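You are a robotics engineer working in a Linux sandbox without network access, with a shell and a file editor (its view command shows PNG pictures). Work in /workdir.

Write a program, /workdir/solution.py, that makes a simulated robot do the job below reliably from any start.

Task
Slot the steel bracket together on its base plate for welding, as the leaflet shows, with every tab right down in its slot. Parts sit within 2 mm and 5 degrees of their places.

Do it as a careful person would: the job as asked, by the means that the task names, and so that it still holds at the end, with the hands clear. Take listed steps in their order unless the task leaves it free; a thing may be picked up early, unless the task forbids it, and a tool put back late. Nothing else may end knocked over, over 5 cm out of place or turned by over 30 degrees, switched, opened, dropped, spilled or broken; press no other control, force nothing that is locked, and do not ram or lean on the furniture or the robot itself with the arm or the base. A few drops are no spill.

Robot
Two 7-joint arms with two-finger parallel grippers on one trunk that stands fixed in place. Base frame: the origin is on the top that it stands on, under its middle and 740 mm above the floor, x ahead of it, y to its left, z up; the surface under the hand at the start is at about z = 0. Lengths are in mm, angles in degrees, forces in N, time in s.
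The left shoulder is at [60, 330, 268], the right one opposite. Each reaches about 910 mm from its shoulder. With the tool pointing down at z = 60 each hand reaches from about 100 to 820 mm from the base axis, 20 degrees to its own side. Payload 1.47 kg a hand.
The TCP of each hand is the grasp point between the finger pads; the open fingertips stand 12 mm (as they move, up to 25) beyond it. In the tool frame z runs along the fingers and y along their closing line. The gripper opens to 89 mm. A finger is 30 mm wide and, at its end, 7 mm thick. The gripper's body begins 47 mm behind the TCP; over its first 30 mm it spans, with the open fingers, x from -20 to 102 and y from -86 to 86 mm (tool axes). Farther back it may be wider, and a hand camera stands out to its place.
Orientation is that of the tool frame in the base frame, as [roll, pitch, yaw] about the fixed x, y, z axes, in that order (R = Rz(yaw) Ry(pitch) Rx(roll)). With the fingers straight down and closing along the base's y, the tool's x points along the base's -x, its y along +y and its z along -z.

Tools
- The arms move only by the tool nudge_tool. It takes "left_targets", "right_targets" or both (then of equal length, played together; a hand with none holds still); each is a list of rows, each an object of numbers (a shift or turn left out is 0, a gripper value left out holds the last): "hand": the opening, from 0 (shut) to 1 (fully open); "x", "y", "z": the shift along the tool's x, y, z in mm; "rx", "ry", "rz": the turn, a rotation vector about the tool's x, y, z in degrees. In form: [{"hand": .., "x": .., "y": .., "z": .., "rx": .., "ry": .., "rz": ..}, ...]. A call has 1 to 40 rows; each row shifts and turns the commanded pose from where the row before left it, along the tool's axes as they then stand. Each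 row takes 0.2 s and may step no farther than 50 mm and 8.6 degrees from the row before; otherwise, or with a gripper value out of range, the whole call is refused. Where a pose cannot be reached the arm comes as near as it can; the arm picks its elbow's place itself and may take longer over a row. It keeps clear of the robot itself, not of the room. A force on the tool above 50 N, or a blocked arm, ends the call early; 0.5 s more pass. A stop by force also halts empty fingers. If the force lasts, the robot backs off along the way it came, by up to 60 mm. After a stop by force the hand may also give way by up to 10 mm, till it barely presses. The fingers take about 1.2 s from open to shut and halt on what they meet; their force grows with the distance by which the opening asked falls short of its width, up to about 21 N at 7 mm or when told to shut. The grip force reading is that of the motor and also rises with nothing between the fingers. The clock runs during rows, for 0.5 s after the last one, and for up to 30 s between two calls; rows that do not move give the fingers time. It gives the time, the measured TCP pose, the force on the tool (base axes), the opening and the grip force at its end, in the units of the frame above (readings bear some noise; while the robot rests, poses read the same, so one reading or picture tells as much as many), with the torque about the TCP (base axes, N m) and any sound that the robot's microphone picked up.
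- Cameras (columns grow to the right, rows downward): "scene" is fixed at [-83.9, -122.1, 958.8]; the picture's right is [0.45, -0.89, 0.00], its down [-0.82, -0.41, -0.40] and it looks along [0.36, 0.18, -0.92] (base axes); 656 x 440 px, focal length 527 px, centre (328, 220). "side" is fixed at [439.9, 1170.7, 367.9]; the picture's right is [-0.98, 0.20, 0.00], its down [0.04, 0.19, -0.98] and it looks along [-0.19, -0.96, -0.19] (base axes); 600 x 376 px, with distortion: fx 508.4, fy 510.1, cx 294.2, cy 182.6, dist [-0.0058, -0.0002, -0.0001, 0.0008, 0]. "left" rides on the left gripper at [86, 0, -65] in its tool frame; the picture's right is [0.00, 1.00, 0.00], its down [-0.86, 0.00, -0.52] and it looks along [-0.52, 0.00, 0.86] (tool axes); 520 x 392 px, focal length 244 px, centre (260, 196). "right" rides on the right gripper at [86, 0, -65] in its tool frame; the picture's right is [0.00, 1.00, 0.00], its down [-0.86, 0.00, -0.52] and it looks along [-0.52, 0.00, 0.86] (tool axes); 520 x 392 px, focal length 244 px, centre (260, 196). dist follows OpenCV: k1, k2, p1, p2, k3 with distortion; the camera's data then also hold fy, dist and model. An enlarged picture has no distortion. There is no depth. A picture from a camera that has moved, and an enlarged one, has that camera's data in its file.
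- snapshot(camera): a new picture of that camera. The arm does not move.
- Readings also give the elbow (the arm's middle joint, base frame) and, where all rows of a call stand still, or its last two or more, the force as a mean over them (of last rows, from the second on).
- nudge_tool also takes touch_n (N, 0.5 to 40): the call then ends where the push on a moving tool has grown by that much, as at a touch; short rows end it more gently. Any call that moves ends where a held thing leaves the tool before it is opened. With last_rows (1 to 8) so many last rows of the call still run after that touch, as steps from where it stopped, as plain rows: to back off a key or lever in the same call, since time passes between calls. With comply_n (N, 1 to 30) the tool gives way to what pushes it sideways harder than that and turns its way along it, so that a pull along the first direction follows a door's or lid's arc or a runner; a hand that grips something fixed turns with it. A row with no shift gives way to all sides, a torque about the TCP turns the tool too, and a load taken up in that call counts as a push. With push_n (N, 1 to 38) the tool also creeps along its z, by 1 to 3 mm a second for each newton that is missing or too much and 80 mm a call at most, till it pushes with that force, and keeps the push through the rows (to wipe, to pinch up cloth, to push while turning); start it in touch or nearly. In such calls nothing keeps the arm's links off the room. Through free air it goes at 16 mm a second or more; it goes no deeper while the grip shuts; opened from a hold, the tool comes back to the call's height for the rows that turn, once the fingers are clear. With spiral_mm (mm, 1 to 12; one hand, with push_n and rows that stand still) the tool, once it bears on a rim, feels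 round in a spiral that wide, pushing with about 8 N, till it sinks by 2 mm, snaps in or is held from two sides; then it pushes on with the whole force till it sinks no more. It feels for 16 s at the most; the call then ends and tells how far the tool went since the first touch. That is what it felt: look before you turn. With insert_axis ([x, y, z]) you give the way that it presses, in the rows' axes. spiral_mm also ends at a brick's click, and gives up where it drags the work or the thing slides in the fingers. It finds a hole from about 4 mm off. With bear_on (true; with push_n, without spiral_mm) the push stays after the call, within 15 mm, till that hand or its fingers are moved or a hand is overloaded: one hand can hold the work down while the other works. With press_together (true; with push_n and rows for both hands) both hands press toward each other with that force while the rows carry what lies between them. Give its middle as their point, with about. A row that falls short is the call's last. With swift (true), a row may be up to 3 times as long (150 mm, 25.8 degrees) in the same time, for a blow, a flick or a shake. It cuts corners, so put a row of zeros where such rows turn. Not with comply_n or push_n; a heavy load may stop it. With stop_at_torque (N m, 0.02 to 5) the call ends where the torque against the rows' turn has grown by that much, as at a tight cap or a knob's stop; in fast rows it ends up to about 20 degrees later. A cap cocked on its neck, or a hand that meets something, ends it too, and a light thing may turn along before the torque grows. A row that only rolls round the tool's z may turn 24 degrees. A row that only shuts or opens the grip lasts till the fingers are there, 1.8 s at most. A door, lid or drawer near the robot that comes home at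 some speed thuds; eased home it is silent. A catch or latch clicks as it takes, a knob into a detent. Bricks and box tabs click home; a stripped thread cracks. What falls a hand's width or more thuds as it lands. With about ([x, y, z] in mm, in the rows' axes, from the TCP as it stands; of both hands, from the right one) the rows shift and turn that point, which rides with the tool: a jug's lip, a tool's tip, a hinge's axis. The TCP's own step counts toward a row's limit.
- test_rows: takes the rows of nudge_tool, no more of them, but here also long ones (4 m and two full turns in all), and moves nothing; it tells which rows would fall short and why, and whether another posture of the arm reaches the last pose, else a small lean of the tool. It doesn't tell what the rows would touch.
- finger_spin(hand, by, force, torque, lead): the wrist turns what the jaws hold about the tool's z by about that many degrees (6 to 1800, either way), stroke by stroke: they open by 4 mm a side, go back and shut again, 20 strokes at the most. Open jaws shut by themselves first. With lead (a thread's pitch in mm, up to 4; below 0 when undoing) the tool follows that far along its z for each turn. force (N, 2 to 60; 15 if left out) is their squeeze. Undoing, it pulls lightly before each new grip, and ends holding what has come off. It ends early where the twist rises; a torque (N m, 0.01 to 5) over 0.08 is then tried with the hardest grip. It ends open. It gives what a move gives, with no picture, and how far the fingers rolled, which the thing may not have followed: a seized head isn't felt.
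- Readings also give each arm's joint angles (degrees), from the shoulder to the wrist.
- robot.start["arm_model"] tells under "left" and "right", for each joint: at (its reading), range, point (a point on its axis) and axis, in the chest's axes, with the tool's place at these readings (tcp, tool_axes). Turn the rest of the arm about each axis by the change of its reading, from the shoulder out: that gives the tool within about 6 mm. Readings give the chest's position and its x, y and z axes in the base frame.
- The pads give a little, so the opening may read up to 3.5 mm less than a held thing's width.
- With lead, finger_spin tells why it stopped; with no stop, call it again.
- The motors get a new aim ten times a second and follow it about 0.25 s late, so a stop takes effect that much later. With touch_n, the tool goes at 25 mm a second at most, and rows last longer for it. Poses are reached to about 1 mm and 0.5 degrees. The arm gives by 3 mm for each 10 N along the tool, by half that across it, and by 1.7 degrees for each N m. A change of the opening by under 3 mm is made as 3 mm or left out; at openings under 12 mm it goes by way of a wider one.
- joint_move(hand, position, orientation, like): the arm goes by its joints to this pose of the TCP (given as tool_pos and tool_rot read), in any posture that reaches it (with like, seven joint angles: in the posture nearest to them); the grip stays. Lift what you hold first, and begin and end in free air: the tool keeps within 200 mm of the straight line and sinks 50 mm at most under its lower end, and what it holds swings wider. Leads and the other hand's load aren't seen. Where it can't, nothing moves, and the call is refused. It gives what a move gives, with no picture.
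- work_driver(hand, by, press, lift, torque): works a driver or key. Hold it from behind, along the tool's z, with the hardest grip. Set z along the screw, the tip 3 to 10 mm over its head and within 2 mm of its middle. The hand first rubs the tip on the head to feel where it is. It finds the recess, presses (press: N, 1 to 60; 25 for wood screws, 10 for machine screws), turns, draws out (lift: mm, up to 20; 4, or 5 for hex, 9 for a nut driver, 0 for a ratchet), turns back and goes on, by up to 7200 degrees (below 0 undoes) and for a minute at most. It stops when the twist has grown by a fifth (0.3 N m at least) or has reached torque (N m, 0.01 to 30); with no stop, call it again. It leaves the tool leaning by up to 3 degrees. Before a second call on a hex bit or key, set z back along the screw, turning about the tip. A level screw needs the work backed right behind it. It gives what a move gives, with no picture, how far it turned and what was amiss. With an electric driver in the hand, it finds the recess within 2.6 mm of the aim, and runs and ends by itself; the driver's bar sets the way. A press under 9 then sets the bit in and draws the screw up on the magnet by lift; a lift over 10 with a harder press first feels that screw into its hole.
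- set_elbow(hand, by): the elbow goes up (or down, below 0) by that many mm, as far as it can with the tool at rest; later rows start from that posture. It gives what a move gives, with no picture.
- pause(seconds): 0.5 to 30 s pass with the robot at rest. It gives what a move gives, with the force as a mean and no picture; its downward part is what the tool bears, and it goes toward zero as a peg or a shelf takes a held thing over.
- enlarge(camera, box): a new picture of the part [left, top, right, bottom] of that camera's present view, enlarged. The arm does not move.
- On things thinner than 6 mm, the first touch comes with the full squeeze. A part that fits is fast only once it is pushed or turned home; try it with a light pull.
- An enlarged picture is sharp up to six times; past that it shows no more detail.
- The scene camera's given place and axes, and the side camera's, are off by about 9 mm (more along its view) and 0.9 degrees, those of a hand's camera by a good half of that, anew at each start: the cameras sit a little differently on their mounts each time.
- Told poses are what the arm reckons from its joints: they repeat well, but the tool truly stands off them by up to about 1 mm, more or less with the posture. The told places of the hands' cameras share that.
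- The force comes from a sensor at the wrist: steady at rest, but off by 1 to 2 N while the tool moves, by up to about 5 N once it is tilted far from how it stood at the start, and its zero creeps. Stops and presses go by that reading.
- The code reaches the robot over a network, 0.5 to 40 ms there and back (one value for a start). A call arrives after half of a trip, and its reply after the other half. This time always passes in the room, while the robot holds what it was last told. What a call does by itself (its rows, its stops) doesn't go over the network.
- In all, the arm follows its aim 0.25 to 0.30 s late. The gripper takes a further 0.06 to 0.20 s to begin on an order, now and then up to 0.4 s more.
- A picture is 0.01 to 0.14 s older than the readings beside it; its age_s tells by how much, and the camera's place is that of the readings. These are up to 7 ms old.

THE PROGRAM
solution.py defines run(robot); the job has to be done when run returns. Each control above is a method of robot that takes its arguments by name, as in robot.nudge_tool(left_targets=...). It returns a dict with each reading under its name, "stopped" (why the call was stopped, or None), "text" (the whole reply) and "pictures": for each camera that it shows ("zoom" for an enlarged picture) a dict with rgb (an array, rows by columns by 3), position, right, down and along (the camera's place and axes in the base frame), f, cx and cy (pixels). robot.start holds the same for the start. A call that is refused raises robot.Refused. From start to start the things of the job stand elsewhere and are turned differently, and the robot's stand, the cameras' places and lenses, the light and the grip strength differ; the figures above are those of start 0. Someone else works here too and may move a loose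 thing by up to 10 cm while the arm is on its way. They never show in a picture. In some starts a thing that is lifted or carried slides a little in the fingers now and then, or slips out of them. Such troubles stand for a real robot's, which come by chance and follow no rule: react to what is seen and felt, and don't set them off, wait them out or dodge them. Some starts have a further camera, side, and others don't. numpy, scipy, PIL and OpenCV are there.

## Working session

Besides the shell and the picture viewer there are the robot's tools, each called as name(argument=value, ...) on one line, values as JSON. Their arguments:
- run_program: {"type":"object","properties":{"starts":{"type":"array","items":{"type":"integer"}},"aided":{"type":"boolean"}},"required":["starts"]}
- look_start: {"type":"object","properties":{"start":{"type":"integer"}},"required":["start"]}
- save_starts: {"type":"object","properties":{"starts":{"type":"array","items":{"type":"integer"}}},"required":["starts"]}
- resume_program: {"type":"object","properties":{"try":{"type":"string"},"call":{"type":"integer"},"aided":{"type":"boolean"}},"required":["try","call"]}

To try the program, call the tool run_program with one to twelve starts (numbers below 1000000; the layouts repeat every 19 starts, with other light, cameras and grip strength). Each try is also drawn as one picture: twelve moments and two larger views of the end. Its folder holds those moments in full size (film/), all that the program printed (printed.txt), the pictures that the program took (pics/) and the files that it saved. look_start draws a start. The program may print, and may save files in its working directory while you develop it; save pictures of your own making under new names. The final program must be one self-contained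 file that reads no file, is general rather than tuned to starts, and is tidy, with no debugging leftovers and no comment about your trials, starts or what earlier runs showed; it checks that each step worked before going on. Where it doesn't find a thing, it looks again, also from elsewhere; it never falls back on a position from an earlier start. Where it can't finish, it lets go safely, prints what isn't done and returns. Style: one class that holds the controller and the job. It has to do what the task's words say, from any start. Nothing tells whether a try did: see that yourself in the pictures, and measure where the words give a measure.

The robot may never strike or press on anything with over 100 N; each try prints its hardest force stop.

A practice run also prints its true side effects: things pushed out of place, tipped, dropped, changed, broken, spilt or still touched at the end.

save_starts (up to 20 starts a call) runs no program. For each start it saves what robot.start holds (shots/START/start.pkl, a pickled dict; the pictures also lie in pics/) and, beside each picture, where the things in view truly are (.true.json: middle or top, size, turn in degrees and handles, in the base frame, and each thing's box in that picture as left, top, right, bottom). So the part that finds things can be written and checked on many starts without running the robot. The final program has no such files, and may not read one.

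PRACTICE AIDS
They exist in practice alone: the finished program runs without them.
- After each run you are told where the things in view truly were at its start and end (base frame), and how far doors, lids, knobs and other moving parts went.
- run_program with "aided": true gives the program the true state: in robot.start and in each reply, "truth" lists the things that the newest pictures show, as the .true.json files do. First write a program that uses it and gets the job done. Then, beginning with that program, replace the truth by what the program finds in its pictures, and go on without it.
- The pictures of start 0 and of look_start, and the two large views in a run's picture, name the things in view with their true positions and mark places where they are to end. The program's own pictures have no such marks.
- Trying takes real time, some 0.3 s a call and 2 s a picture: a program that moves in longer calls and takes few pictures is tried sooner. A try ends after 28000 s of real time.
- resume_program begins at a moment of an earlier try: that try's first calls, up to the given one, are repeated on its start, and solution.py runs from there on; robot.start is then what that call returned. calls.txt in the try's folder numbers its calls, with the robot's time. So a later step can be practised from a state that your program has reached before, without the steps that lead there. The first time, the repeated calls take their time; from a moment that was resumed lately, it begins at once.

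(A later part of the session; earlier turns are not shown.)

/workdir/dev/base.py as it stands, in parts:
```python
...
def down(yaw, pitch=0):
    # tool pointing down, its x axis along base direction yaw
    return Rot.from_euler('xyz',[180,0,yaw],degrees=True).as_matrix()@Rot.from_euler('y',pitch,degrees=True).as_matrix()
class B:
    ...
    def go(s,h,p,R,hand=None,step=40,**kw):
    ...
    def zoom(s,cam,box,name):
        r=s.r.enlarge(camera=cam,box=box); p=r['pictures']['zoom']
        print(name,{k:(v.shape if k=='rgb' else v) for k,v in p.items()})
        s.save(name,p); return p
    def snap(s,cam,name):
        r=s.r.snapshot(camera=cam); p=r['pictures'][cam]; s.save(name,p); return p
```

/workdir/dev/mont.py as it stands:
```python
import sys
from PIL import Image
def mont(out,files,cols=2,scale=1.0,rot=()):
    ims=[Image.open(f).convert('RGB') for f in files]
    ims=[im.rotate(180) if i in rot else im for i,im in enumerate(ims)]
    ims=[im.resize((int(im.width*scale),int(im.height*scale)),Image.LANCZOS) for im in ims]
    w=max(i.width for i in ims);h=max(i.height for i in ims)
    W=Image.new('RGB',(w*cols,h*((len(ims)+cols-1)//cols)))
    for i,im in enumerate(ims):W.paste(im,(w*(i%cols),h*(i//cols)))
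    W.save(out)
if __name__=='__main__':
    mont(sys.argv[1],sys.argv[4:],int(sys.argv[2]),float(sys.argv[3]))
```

View /workdir/pics/a.png

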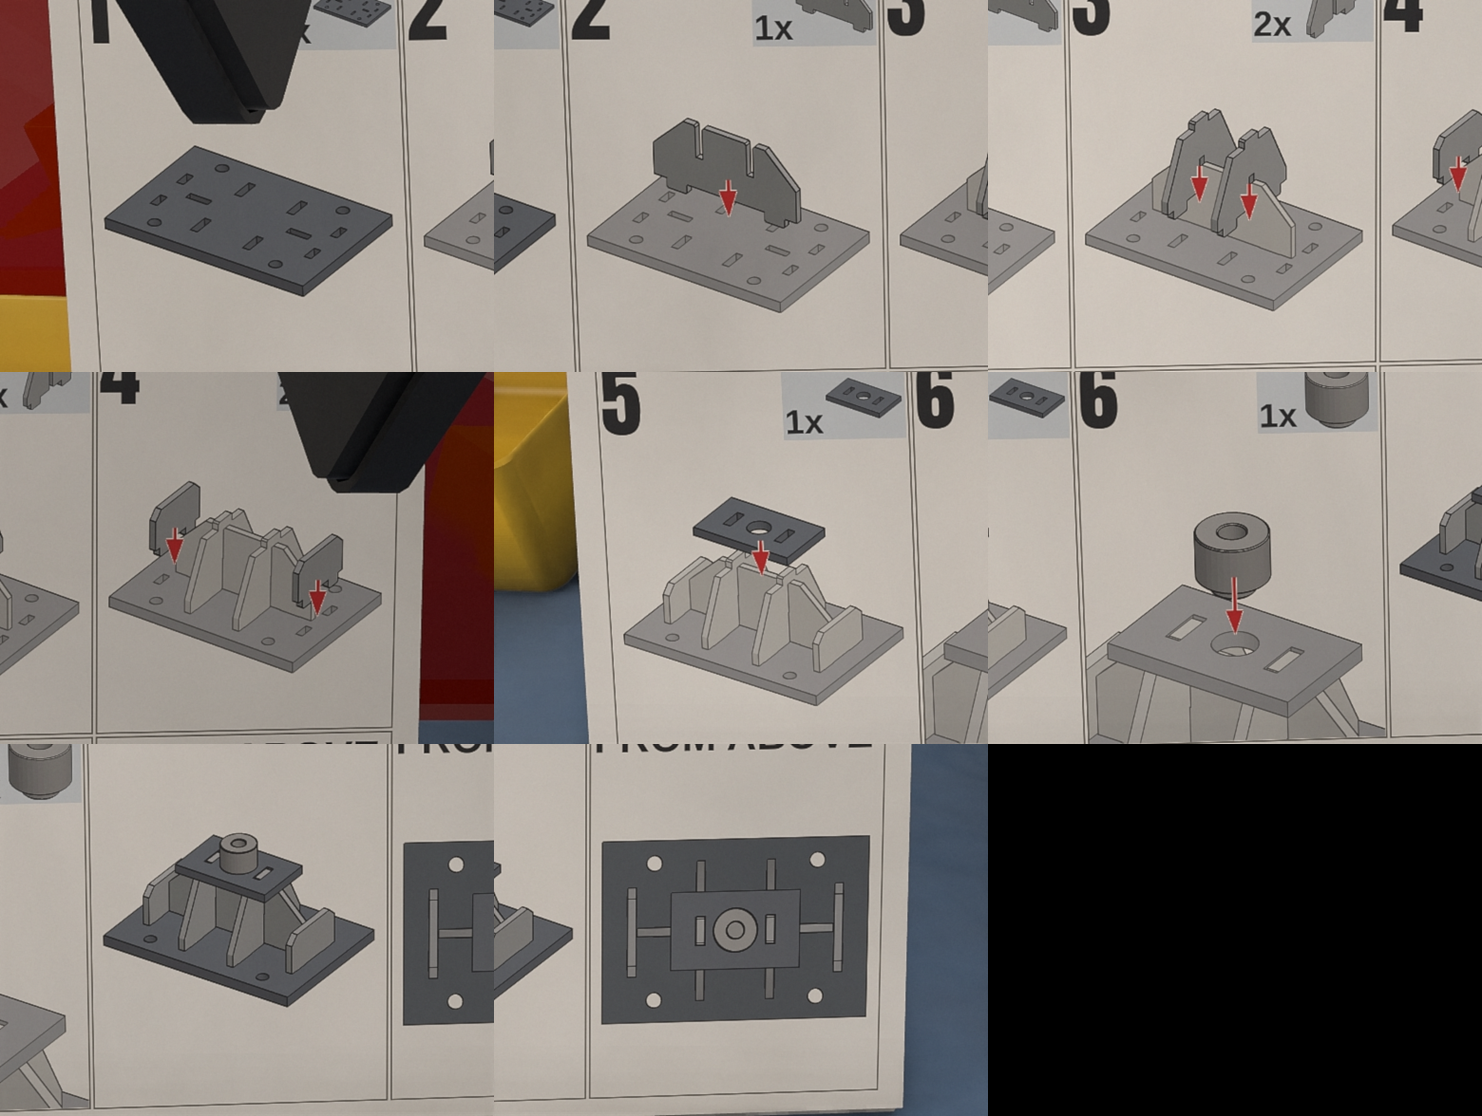

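View /workdir/pics/b.png

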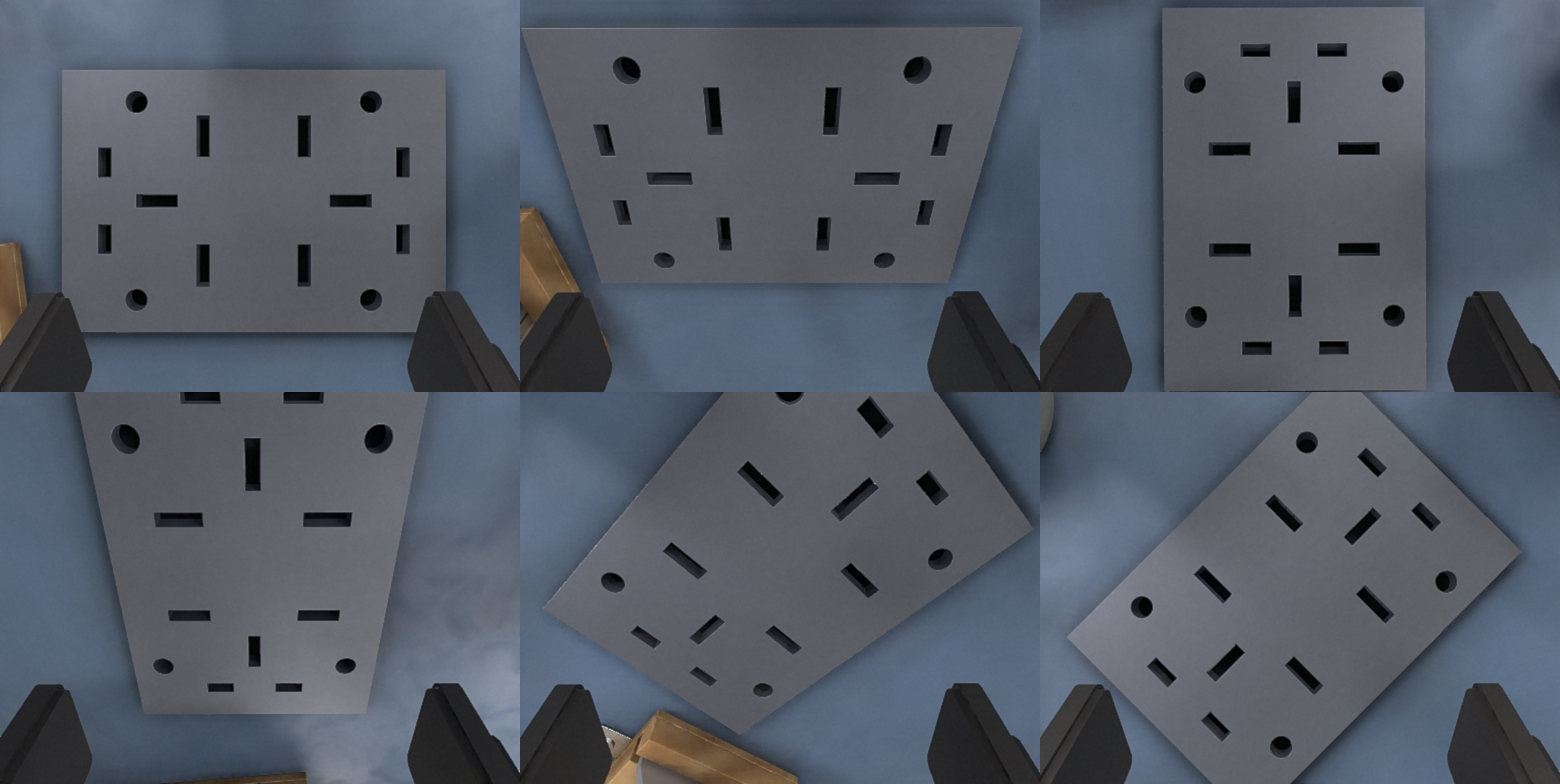

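```bash
cd /workdir; cat > dev/e3.py <<'EOF'
def run(robot):
    b=B(robot)
    b.go('right',[330,-196,300],down(180))
    R=down(-90,-45)
    al=R@np.array([-.517,0,.856]); cam=np.array([260,215,150.])-al*230
    p=cam-R@np.array([86,0,-65.])
    b.go('right',[260,-100,250],down(-90))
    b.go('right',p,R)
    for name,y,top in [('web',215,75),('rib',265,83),('end',315,51)]:
        b.go('left',[260,y,200],down(180),hand=0.35)
        b.go('left',[260,y,top+5],down(180),hand=0.35,step=20)
        b.snap('left',name+'_pre')
        b.zoom('side',[230,180,350,280],name+'_side0')
        b.go('left',[260,y,top+5],down(180),hand=0)
        print(b.last['text'])
        b.go('left',[260,y,top+115],down(180),step=20)
        b.go('left',[260,215,top+115],down(180),step=20)
        b.snap('left',name+'_own')
        b.zoom('left',[160,150,360,380],name+'_ownz')
        b.snap('right',name+'_r')
        b.zoom('right',[170,120,350,255],name+'_rz')
        b.zoom('side',[235,120,335,220],name+'_side')
        print([t for t in b.r.snapshot(camera='scene')['truth'] if t['centre'][2]>100])
        b.go('left',[260,y,top+115],down(180),step=20)
        b.go('left',[260,y,top+40],down(180),step=20)
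        b.go('left',[260,y,top+5],down(180),step=5,touch_n=5)
        b.go('left',[260,y,top+5],down(180),hand=0.35)
        b.go('left',[260,y,200],down(180),hand=0.35)
    b.zoom('right',[170,0,350,135],'x')
EOF
cat dev/base.py dev/e3.py > solution.py
```

```text
(no output)
```

run_program(starts=[0], aided=true)

```text
start 0: the program ran to its end; ended at 49 s after 58 calls; force stops 0; side effects: none; picture: runs/004_start0/film.png
truly, at the start (base frame, mm): slotted base plate middle [199.0, 29.0, 5.0], turned 83.0 degrees; long web middle [260.0, 215.0, 40.0], turned 0.0 degrees; cross rib middle [260.0, 265.0, 44.0], turned 0.0 degrees; end plate middle [260.0, 315.0, 29.0], turned 0.0 degrees; cross rib middle [260.0, -115.0, 44.0], turned 0.0 degrees; end plate middle [260.0, -165.0, 29.0], turned 0.0 degrees; top plate middle [300.0, -247.0, 16.0], turned -6.0 degrees; round boss middle [87.0, -220.0, 15.0], turned 50.0 degrees; leaflet middle [548.0, 167.0, 133.0], turned -88.0 degrees; parts bin middle [600.0, -420.0, 35.0], turned -87.0 degrees; arc screen middle [780.0, 50.0, 194.0], turned 0.0 degrees
truly, at the end (base frame, mm): slotted base plate middle [199.0, 29.0, 5.0], turned 83.0 degrees; long web middle [260.0, 215.0, 40.0], turned 0.0 degrees; cross rib middle [260.0, 265.0, 44.0], turned 0.0 degrees; end plate middle [260.0, 315.0, 29.0], turned 0.0 degrees; cross rib middle [260.0, -115.0, 44.0], turned 0.0 degrees; end plate middle [260.0, -165.0, 29.0], turned 0.0 degrees; top plate middle [300.0, -247.0, 16.0], turned -6.0 degrees; round boss middle [87.0, -220.0, 15.0], turned 50.0 degrees; leaflet middle [548.0, 167.0, 133.0], turned -88.0 degrees; parts bin middle [600.0, 520.0, 35.0], turned -93.0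 degrees
[180.0, 45.2, -89.8]
right_contact_force: [1.8, -0.1, 0.9]
right_mean force: [1.78, -0.14, 0.78]
right_ft_torque: [-0.06, 0.2, 0.19]
right_grip_width: 88.7
right_finger_force: 0.1
right_joint angles: [139.4, -78.8, -77.8, 145.3, -89.1, 44.5, -157.9]
right_elbow: [310.0, -476.9, 336.0]
left joints allow a turn about the tool's z of: [40.0, -340.0]
chest position: [-0.0, 0.0, 267.9]
chest axes: [[1.0, 0.0, 0.0], [0.0, 1.0, 0.0], [0.0, 0.0, 1.0]]
left -> [260. 315. 166.] got [259.7, 314.5, 165.3] [-179.9, -0.2, -179.9] [-0.4, 0.1, -1.2] 5.9 None []
left -> [260. 215. 166.] got [259.8, 215.0, 165.0] [-179.9, -0.1, -179.9] [0.0, 0.1, -1.5] 5.9 None []
end_ownz {'position': array([173.6, 213.9, 228.6]), 'right': array([-0.0029,  1.    , -0.0017]), 'down': array([0.8571, 0.0034, 0.5151]), 'along': array([ 0.5151,  0.    , -0.8571]), 'f': 415.0, 'cx': 260.0, 'cy': 78.4, 'age_s': 0.126, 'rgb': (392, 520, 3)}
end_rz {'position': array([260.5,  -7.9, 204.2]), 'right': array([-1.0e+00, -4.2e-03, -2.0e-04]), 'down': array([-0.0011,  0.2373,  0.9714]), 'along': array([-0.0039,  0.9714, -0.2373]), 'f': 703.5, 'cx': 260.0, 'cy': 220.6, 'age_s': 0.116, 'rgb': (392, 520, 3)}
end_side {'position': array([ 439.9, 1170.7,  367.9]), 'right': array([-0.9806,  0.1959,  0.    ]), 'down': array([ 0.0371,  0.1855, -0.9819]), 'along': array([-0.1924, -0.9629, -0.1891]), 'f': 1920.4, 'cx': 334.8, 'cy': 235.6, 'age_s': 0.108, 'rgb': (377, 600, 3)}
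[{'name': 'end plate', 'centre': [260.0, 215.0, 138.0], 'size': [64.0, 6.0, 45.0], 'yaw': 0.0, 'tilt': 0, 'foot_top_z': [116.0, 161.0]}, {'name': 'leaflet', 'centre': [548.0, 167.0, 133.0], 'size': [420.0, 193.0, 265.0], 'yaw': -88.0, 'tilt': 0, 'foot_top_z': [0.0, 265.0]}]
left -> [260. 315. 166.] got [260.2, 315.1, 165.3] [-179.9, -0.1, -179.9] [0.0, -0.1, -1.0] 5.9 None []
left -> [260. 315.  91.] got [259.3, 315.4, 90.2] [-179.9, -0.1, -179.9] [-0.2, 0.0, -0.8] 5.9 None []
left -> [260. 315.  56.] got [259.6, 315.0, 55.2] [-179.9, -0.1, -179.9] [0.1, -0.3, -0.9] 5.9 None []
left -> [260. 315.  56.] got [259.6, 315.0, 55.1] [-179.9, -0.1, -179.9] [-0.1, -0.2, 0.1] 30.8 None []
left -> [260. 315. 200.] got [259.8, 315.0, 198.9] [-179.9, 0.1, -179.9] [0.2, 0.0, 0.0] 30.8 None []
x {'position': array([260.5,  -7.9, 204.1]), 'right': array([-1.0e+00, -4.3e-03,  1.0e-04]), 'down': array([-9.000e-04,  2.370e-01,  9.715e-01]), 'along': array([-0.0042,  0.9715, -0.237 ]), 'f': 703.5, 'cx': 260.0, 'cy': 566.2, 'age_s': 0.129, 'rgb': (392, 520, 3)}
```

```bash
cd /workdir/runs/004_start0; python3 -c "
import sys; sys.path.insert(0,'/workdir/dev')
from mont import mont
mont('/workdir/pics/a.png',[f'{n}_{k}.png' for k in ('rz','own','side') for n in ('web','rib','end')],3,0.9)"; grep -v '^right\|^chest' printed.txt | cut -c1-200 | head -50
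```

```text
left -> [260. 215. 200.] got [260.2, 214.7, 199.6] [-179.9, 0.0, -179.9] [0.0, -0.3, 0.1] 30.8 None []
left -> [260. 215.  80.] got [259.9, 215.3, 80.1] [180.0, -0.2, -179.9] [0.0, 0.1, -0.1] 30.8 None []
web_side0 {'position': array([ 439.9, 1170.7,  367.9]), 'right': array([-0.9806,  0.1959,  0.    ]), 'down': array([ 0.0371,  0.1855, -0.9819]), 'along': array([-0.1924, -0.9629, -0.1891]), 'f': 1920.
left -> [260. 215.  80.] got [259.8, 215.3, 80.1] [180.0, -0.2, -180.0] [-0.3, -0.2, 0.0] 5.9 None []
time: 10.8
left_tool_pos: [259.8, 215.3, 80.1]
left_tool_rot: [180.0, -0.2, -180.0]
left_contact_force: [-0.3, -0.2, 0.0]
left_mean force: [-0.14, -0.13, -0.11]
left_ft_torque: [0.01, -0.03, -0.02]
left_grip_width: 5.9
left_finger_force: 20.6
left_joint angles: [51.2, -38.1, -28.2, 173.9, -24.9, 43.7, -133.1]
left_elbow: [-11.0, 457.7, 527.0]
left joints allow a turn about the tool's z of: [70.0, -340.0]
left -> [260. 215. 190.] got [259.7, 215.3, 190.0] [180.0, -0.2, -180.0] [0.1, -0.5, -3.6] 5.9 None []
left -> [260. 215. 190.] got [259.9, 215.4, 189.7] [180.0, -0.2, -180.0] [-0.1, -0.2, -3.4] 5.9 None []
web_ownz {'position': array([173.7, 214.2, 253.4]), 'right': array([-1.7e-03,  1.0e+00, -3.0e-04]), 'down': array([0.8572, 0.0016, 0.515 ]), 'along': array([ 5.150e-01,  6.000e-04, -8.572e-01]), 'f': 
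web_rz {'position': array([260.5,  -7.9, 204.1]), 'right': array([-1.0e+00, -4.3e-03, -1.0e-04]), 'down': array([-0.0011,  0.2372,  0.9714]), 'along': array([-0.0041,  0.9714, -0.2372]), 'f': 703.5, '
web_side {'position': array([ 439.9, 1170.7,  367.9]), 'right': array([-0.9806,  0.1959,  0.    ]), 'down': array([ 0.0371,  0.1855, -0.9819]), 'along': array([-0.1924, -0.9629, -0.1891]), 'f': 1920.4
[{'name': 'long web', 'centre': [260.0, 215.0, 150.0], 'size': [140.0, 6.0, 69.0], 'yaw': 0.0, 'tilt': 0, 'foot_top_z': [116.0, 184.0]}, {'name': 'leaflet', 'centre': [548.0, 167.0, 133.0], 'size': [4
left -> [260. 215. 190.] got [259.9, 215.3, 189.8] [180.0, -0.2, -180.0] [-0.3, -0.3, -3.6] 5.9 None []
left -> [260. 215. 115.] got [259.9, 215.1, 114.7] [180.0, -0.2, -179.9] [-0.1, -0.2, -3.4] 5.9 None []
left -> [260. 215.  80.] got [259.7, 215.1, 80.2] [179.9, -0.2, -179.9] [0.2, -0.3, -3.1] 5.9 None []
left -> [260. 215.  80.] got [259.6, 215.0, 80.1] [180.0, -0.2, -180.0] [0.0, -0.4, 0.1] 30.8 None []
left -> [260. 215. 200.] got [259.7, 215.0, 199.5] [180.0, 0.0, 180.0] [0.0, -0.3, -0.1] 30.8 None []
left -> [260. 265. 200.] got [259.8, 265.7, 199.6] [-179.8, -0.2, -179.9] [-0.3, -0.5, -0.1] 30.8 None []
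left -> [260. 265.  88.] got [260.1, 264.7, 87.4] [-180.0, -0.3, 180.0] [0.0, 0.2, 0.2] 30.8 None []
rib_side0 {'position': array([ 439.9, 1170.7,  367.9]), 'right': array([-0.9806,  0.1959,  0.    ]), 'down': array([ 0.0371,  0.1855, -0.9819]), 'along': array([-0.1924, -0.9629, -0.1891]), 'f': 1920.
left -> [260. 265.  88.] got [260.0, 264.7, 87.4] [-180.0, -0.3, 180.0] [-0.3, 0.2, 0.3] 5.9 None []
time: 24.1
left_tool_pos: [260.0, 264.7, 87.4]
left_tool_rot: [-180.0, -0.3, 180.0]
left_contact_force: [-0.3, 0.2, 0.3]
left_mean force: [-0.07, 0.13, 0.13]
left_ft_torque: [-0.02, -0.01, -0.01]
left_grip_width: 5.9
left_finger_force: 20.2
left_joint angles: [44.0, -49.4, -35.4, 176.1, -33.5, 52.9, -138.9]
left_elbow: [-59.0, 487.1, 491.2]
left joints allow a turn about the tool's z of: [60.0, -320.0]
left -> [260. 265. 198.] got [259.3, 265.1, 197.6] [-179.9, -0.1, -179.9] [0.1, -0.5, -2.6] 5.9 None []
left -> [260. 215. 198.] got [260.3, 214.6, 197.8] [-180.0, 0.0, -179.9] [-0.3, 0.3, -2.3] 5.9 None []
rib_ownz {'position': array([174. , 213.9, 261.2]), 'right': array([-0.0022,  1.    , -0.0017]), 'down': array([0.8561, 0.0028, 0.5169]), 'along': array([ 5.169e-01, -3.000e-04, -8.561e-01]), 'f': 415
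rib_rz {'position': array([260.5,  -8. , 204.2]), 'right': array([-1.e+00, -4.e-03, -2.e-04]), 'down': array([-0.0011,  0.2373,  0.9714]), 'along': array([-0.0038,  0.9714, -0.2373]), 'f': 703.5, 'cx'
rib_side {'position': array([ 439.9, 1170.7,  367.9]), 'right': array([-0.9806,  0.1959,  0.    ]), 'down': array([ 0.0371,  0.1855, -0.9819]), 'along': array([-0.1924, -0.9629, -0.1891]), 'f': 1920.4
[{'name': 'cross rib', 'centre': [260.0, 215.0, 154.0], 'size': [100.0, 6.0, 76.0], 'yaw': 0.0, 'tilt': 0, 'foot_top_z': [116.0, 193.0]}, {'name': 'leaflet', 'centre': [548.0, 167.0, 133.0], 'size': [
left -> [260. 265. 198.] got [259.7, 265.0, 197.8] [-179.9, 0.0, -179.9] [0.2, -0.1, -2.2] 5.9 None []
left -> [260. 265. 123.] got [259.8, 265.3, 122.3] [-179.9, 0.0, -179.8] [-0.2, 0.3, -2.7] 5.9 None []
left -> [260. 265.  88.] got [259.4, 264.9, 87.7] [-179.9, -0.1, -179.9] [0.1, -0.1, -2.3] 5.9 None []
```

View /workdir/pics/a.png

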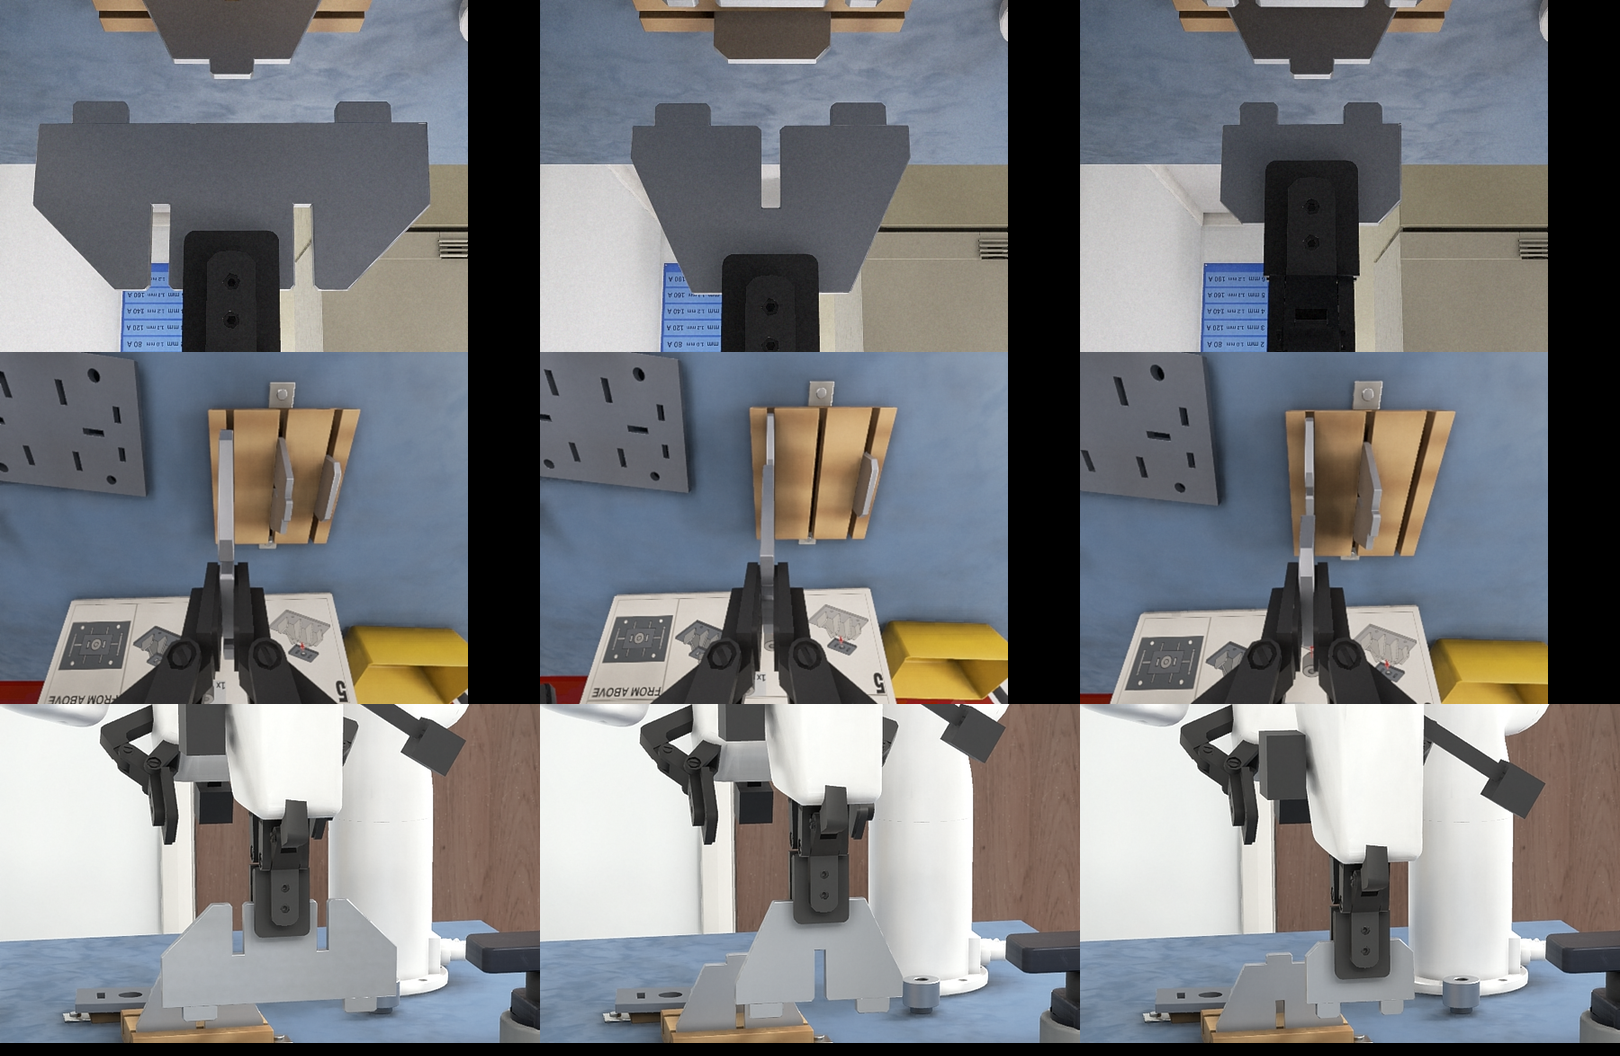

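```bash
cd /workdir; cat > dev/rect.py <<'EOF'
import pickle,numpy as np,cv2
def proj(p,X):
    d=X-p['position']; z=d@p['along']
    return np.stack([p['cx']+p['f']*(d@p['right'])/z,p['cy']+p['f']*(d@p['down'])/z],-1)
def rect(p,o,ex,ey,xr,yr,s=8,grid=10):
    xs=np.arange(xr[0],xr[1],1/s);ys=np.arange(yr[1],yr[0],-1/s)
    X=np.array(o)+xs[None,:,None]*np.array(ex)+ys[:,None,None]*np.array(ey)
    uv=(proj(p,X)-0.5).astype(np.float32)
    im=cv2.remap(p['rgb'],uv[...,0],uv[...,1],cv2.INTER_CUBIC)
    return im,xs,ys
EOF
python3 - <<'EOF'
import sys; sys.path.insert(0,'/workdir/dev')
from rect import *
out=[]
for n,W,poly in [('web',140,[(70,0),(70,30),(40,60),(29.25,60),(28.25,59),(28.25,30),(21.75,30),(21.75,59),(20.75,60),(0,60)]),('rib',100,[(50,0),(50,12),(28,60),(10,60)]),('end',64,[(32,0),(32,28),(24,36),(0,36)])]:
    p=pickle.load(open(f'/workdir/runs/004_start0/{n}_rz.pkl','rb'))
    p=dict(p); p['position']=p['position']+OFF if 'OFF' in globals() else p['position']
    im,xs,ys=rect(p,[260,212,125],[1,0,0],[0,0,1],(-80,80),(-18,72),s=8)
    im=np.clip((im.astype(float)-40)*2,0,255).astype(np.uint8)
    for g in range(-80,81,10):
        cv2.line(im,(int((g+80)*8),0),(int((g+80)*8),8),(255,0,0)); cv2.putText(im,str(g),(int((g+80)*8),20),0,.4,(255,0,0))
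    for g in range(-10,71,10):
        cv2.line(im,(0,int((72-g)*8)),(8,int((72-g)*8)),(255,0,0)); cv2.putText(im,str(g),(10,int((72-g)*8)),0,.4,(255,0,0))
    cv2.imwrite(f'/workdir/pics/r_{n}.png',im[:,:,::-1])
EOF
```

```text
(no output)
```

View /workdir/pics/r_web.png

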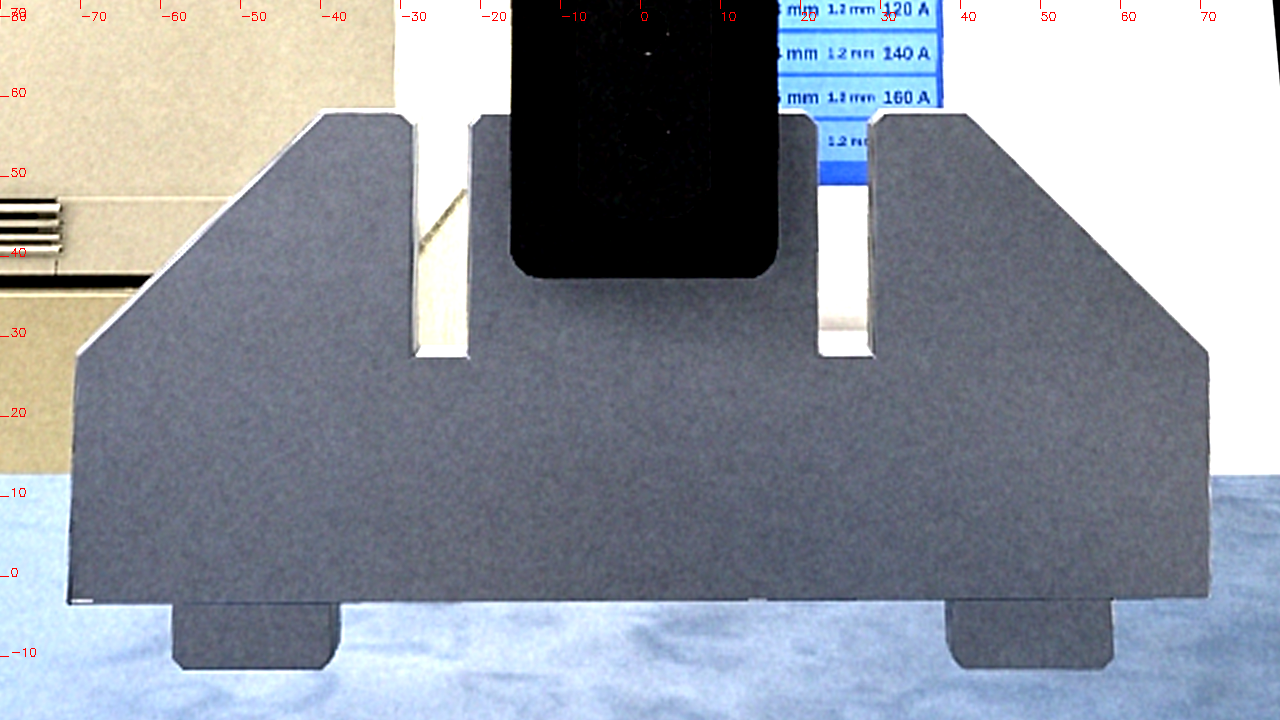

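View /workdir/pics/r_rib.png

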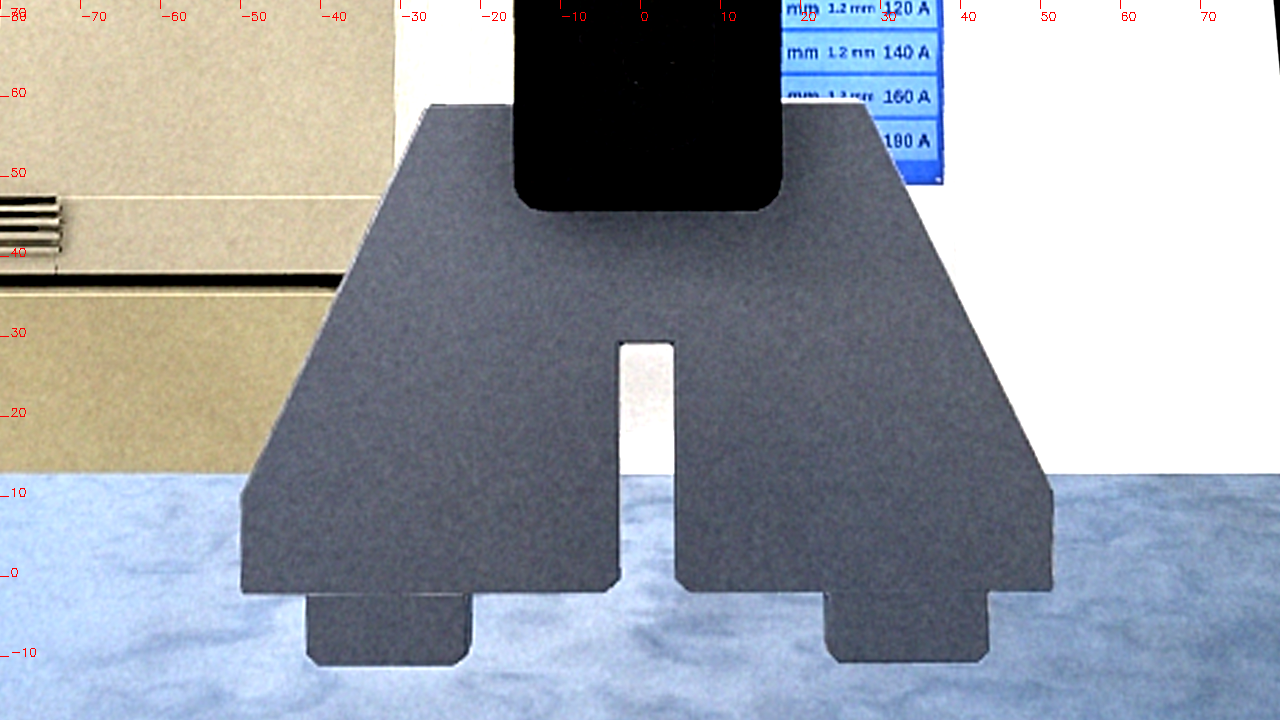

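View /workdir/pics/r_end.png

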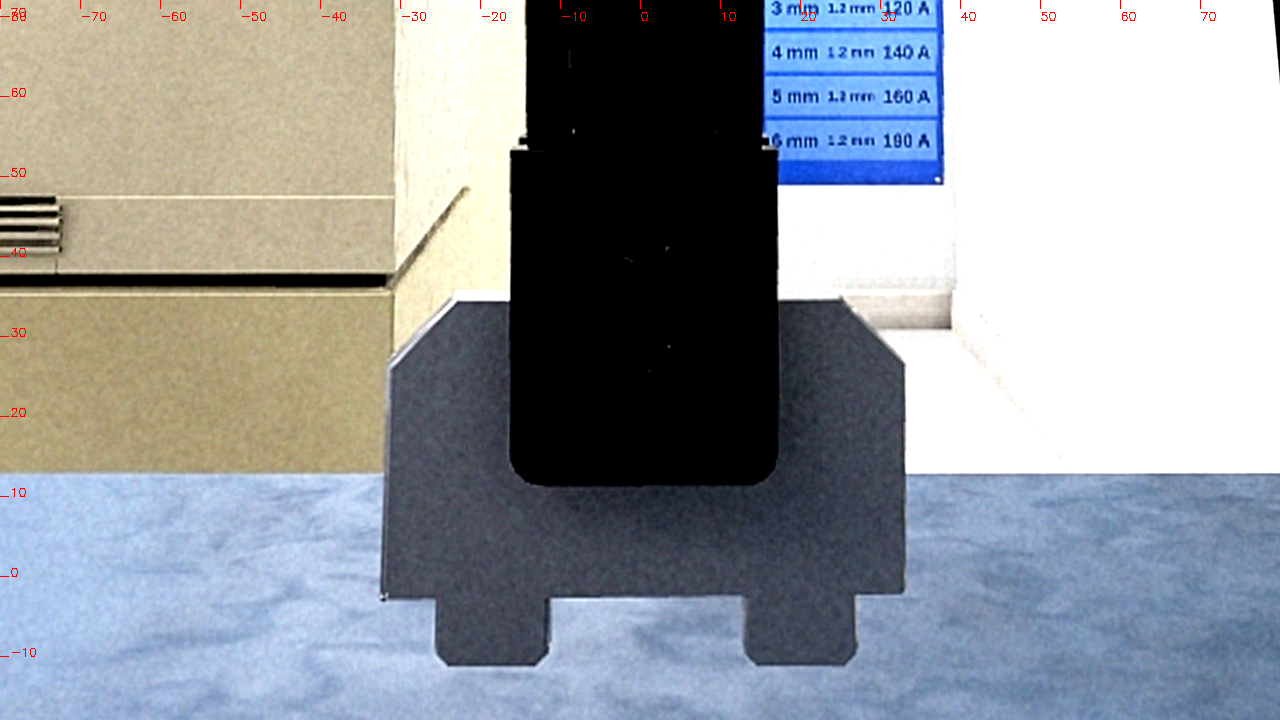

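```bash
cd /workdir; python3 - <<'EOF'
import pickle,numpy as np
from scipy.spatial.transform import Rotation as Rot
np.set_printoptions(precision=2,suppress=True)
for s in range(8):
    d=pickle.load(open(f'shots/{s}/start.pkl','rb'))
    for h in('left','right'):
        p=d['pictures'][h];R=Rot.from_euler('xyz',d[h+'_tool_rot'],degrees=True).as_matrix()
        g=p['rgb'].max(2)
        dark=g<70
        row=dark[275]; xs=np.nonzero(row)[0]
        print(s,h,R.T@(p['position']-d[h+'_tool_pos']),R.T@p['along']*100,R.T@p['right']*100, 'finger inner', xs[xs<260].max() if (xs<260).any() else None, xs[xs>260].min() if (xs>260).any() else None)
EOF
cat > dev/vis.py <<'EOF'
import numpy as np, cv2
from scipy.spatial.transform import Rotation as Rot

def pose(p=(0,0,0),R=None):
    T=np.eye(4); T[:3,3]=p
    if R is not None: T[:3,:3]=R
    return T
def flat(x,y,z,yaw=0.0):
    return pose((x,y,z),Rot.from_euler('z',yaw,degrees=True).as_matrix())
def twist(v):
    return pose(v[:3],Rot.from_rotvec(v[3:],degrees=True).as_matrix())
def untwist(T):
    return np.r_[T[:3,3],Rot.from_matrix(T[:3,:3]).as_rotvec(degrees=True)]
def inv(T):
    return pose(-T[:3,:3].T@T[:3,3],T[:3,:3].T)
def apply(T,P):
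    return P@T[:3,:3].T+T[:3,3]
def box(cx,cy,w,h):
    return [(cx-w/2,cy-h/2),(cx+w/2,cy-h/2),(cx+w/2,cy+h/2),(cx-w/2,cy+h/2)]
def circle(cx,cy,d,n=36):
    a=np.arange(n)*2*np.pi/n
    return list(zip(cx+d/2*np.cos(a),cy+d/2*np.sin(a)))
def mirrored(half):
    return half+[(-u,v) for u,v in half[::-1]]
EOF
```

```text
0 left [ 86.1  -1.1 -63.5] [-51.7   -0.03  85.59] [  0.13 100.     0.11] finger inner 147 358
0 right [ 86.5   0.4 -64.9] [-51.73  -0.07  85.57] [  0.04 100.     0.11] finger inner 144 363
1 left [ 87.51   0.09 -63.15] [-51.87  -0.    85.49] [ -0.12 100.    -0.07] finger inner 153 326
1 right [ 85.51   0.   -65.05] [-51.91  -0.06  85.48] [ -0.06 100.     0.04] finger inner 160 361
2 left [ 86.5  -1.2 -63.6] [-51.67  -0.    85.61] [  0.01 100.     0.01] finger inner 196 368
2 right [ 86.4    0.59 -65.1 ] [-51.7   -0.05  85.6 ] [  0.04 100.     0.08] finger inner 170 365
3 left [ 85.9   1.  -63.6] [-51.69   0.09  85.61] [  0.11 100.    -0.04] finger inner 184 369
3 right [ 84.1  -0.5 -61.9] [-51.71  -0.02  85.6 ] [ -0.   100.     0.03] finger inner 157 334
4 left [ 87.5    0.66 -62.9 ] [-51.79   0.08  85.54] [  0.07 100.    -0.06] finger inner 156 351
4 right [ 85.8    0.11 -65.  ] [-51.79   0.04  85.54] [ -0.   100.    -0.06] finger inner 136 353
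5 left [ 85.4   -0.94 -63.2 ] [-51.75   0.01  85.57] [  0.02 100.     0.  ] finger inner 146 369
5 right [ 87.5    0.17 -65.  ] [-51.74   0.02  85.57] [  0.01 100.    -0.03] finger inner 175 270
6 left [ 87.3    0.16 -63.7 ] [-51.71  -0.09  85.6 ] [ -0.11 100.     0.03] finger inner 256 340
6 right [ 86.    0.  -64.9] [-51.73  -0.03  85.59] [ -0.08 100.    -0.01] finger inner 191 367
7 left [ 85.9  -0.6 -63.5] [-51.8   -0.    85.53] [ -0.01 100.     0.  ] finger inner 154 330
7 right [ 86.7   0.4 -65.2] [-51.84  -0.02  85.52] [ -0.03 100.     0.01] finger inner 159 352
```

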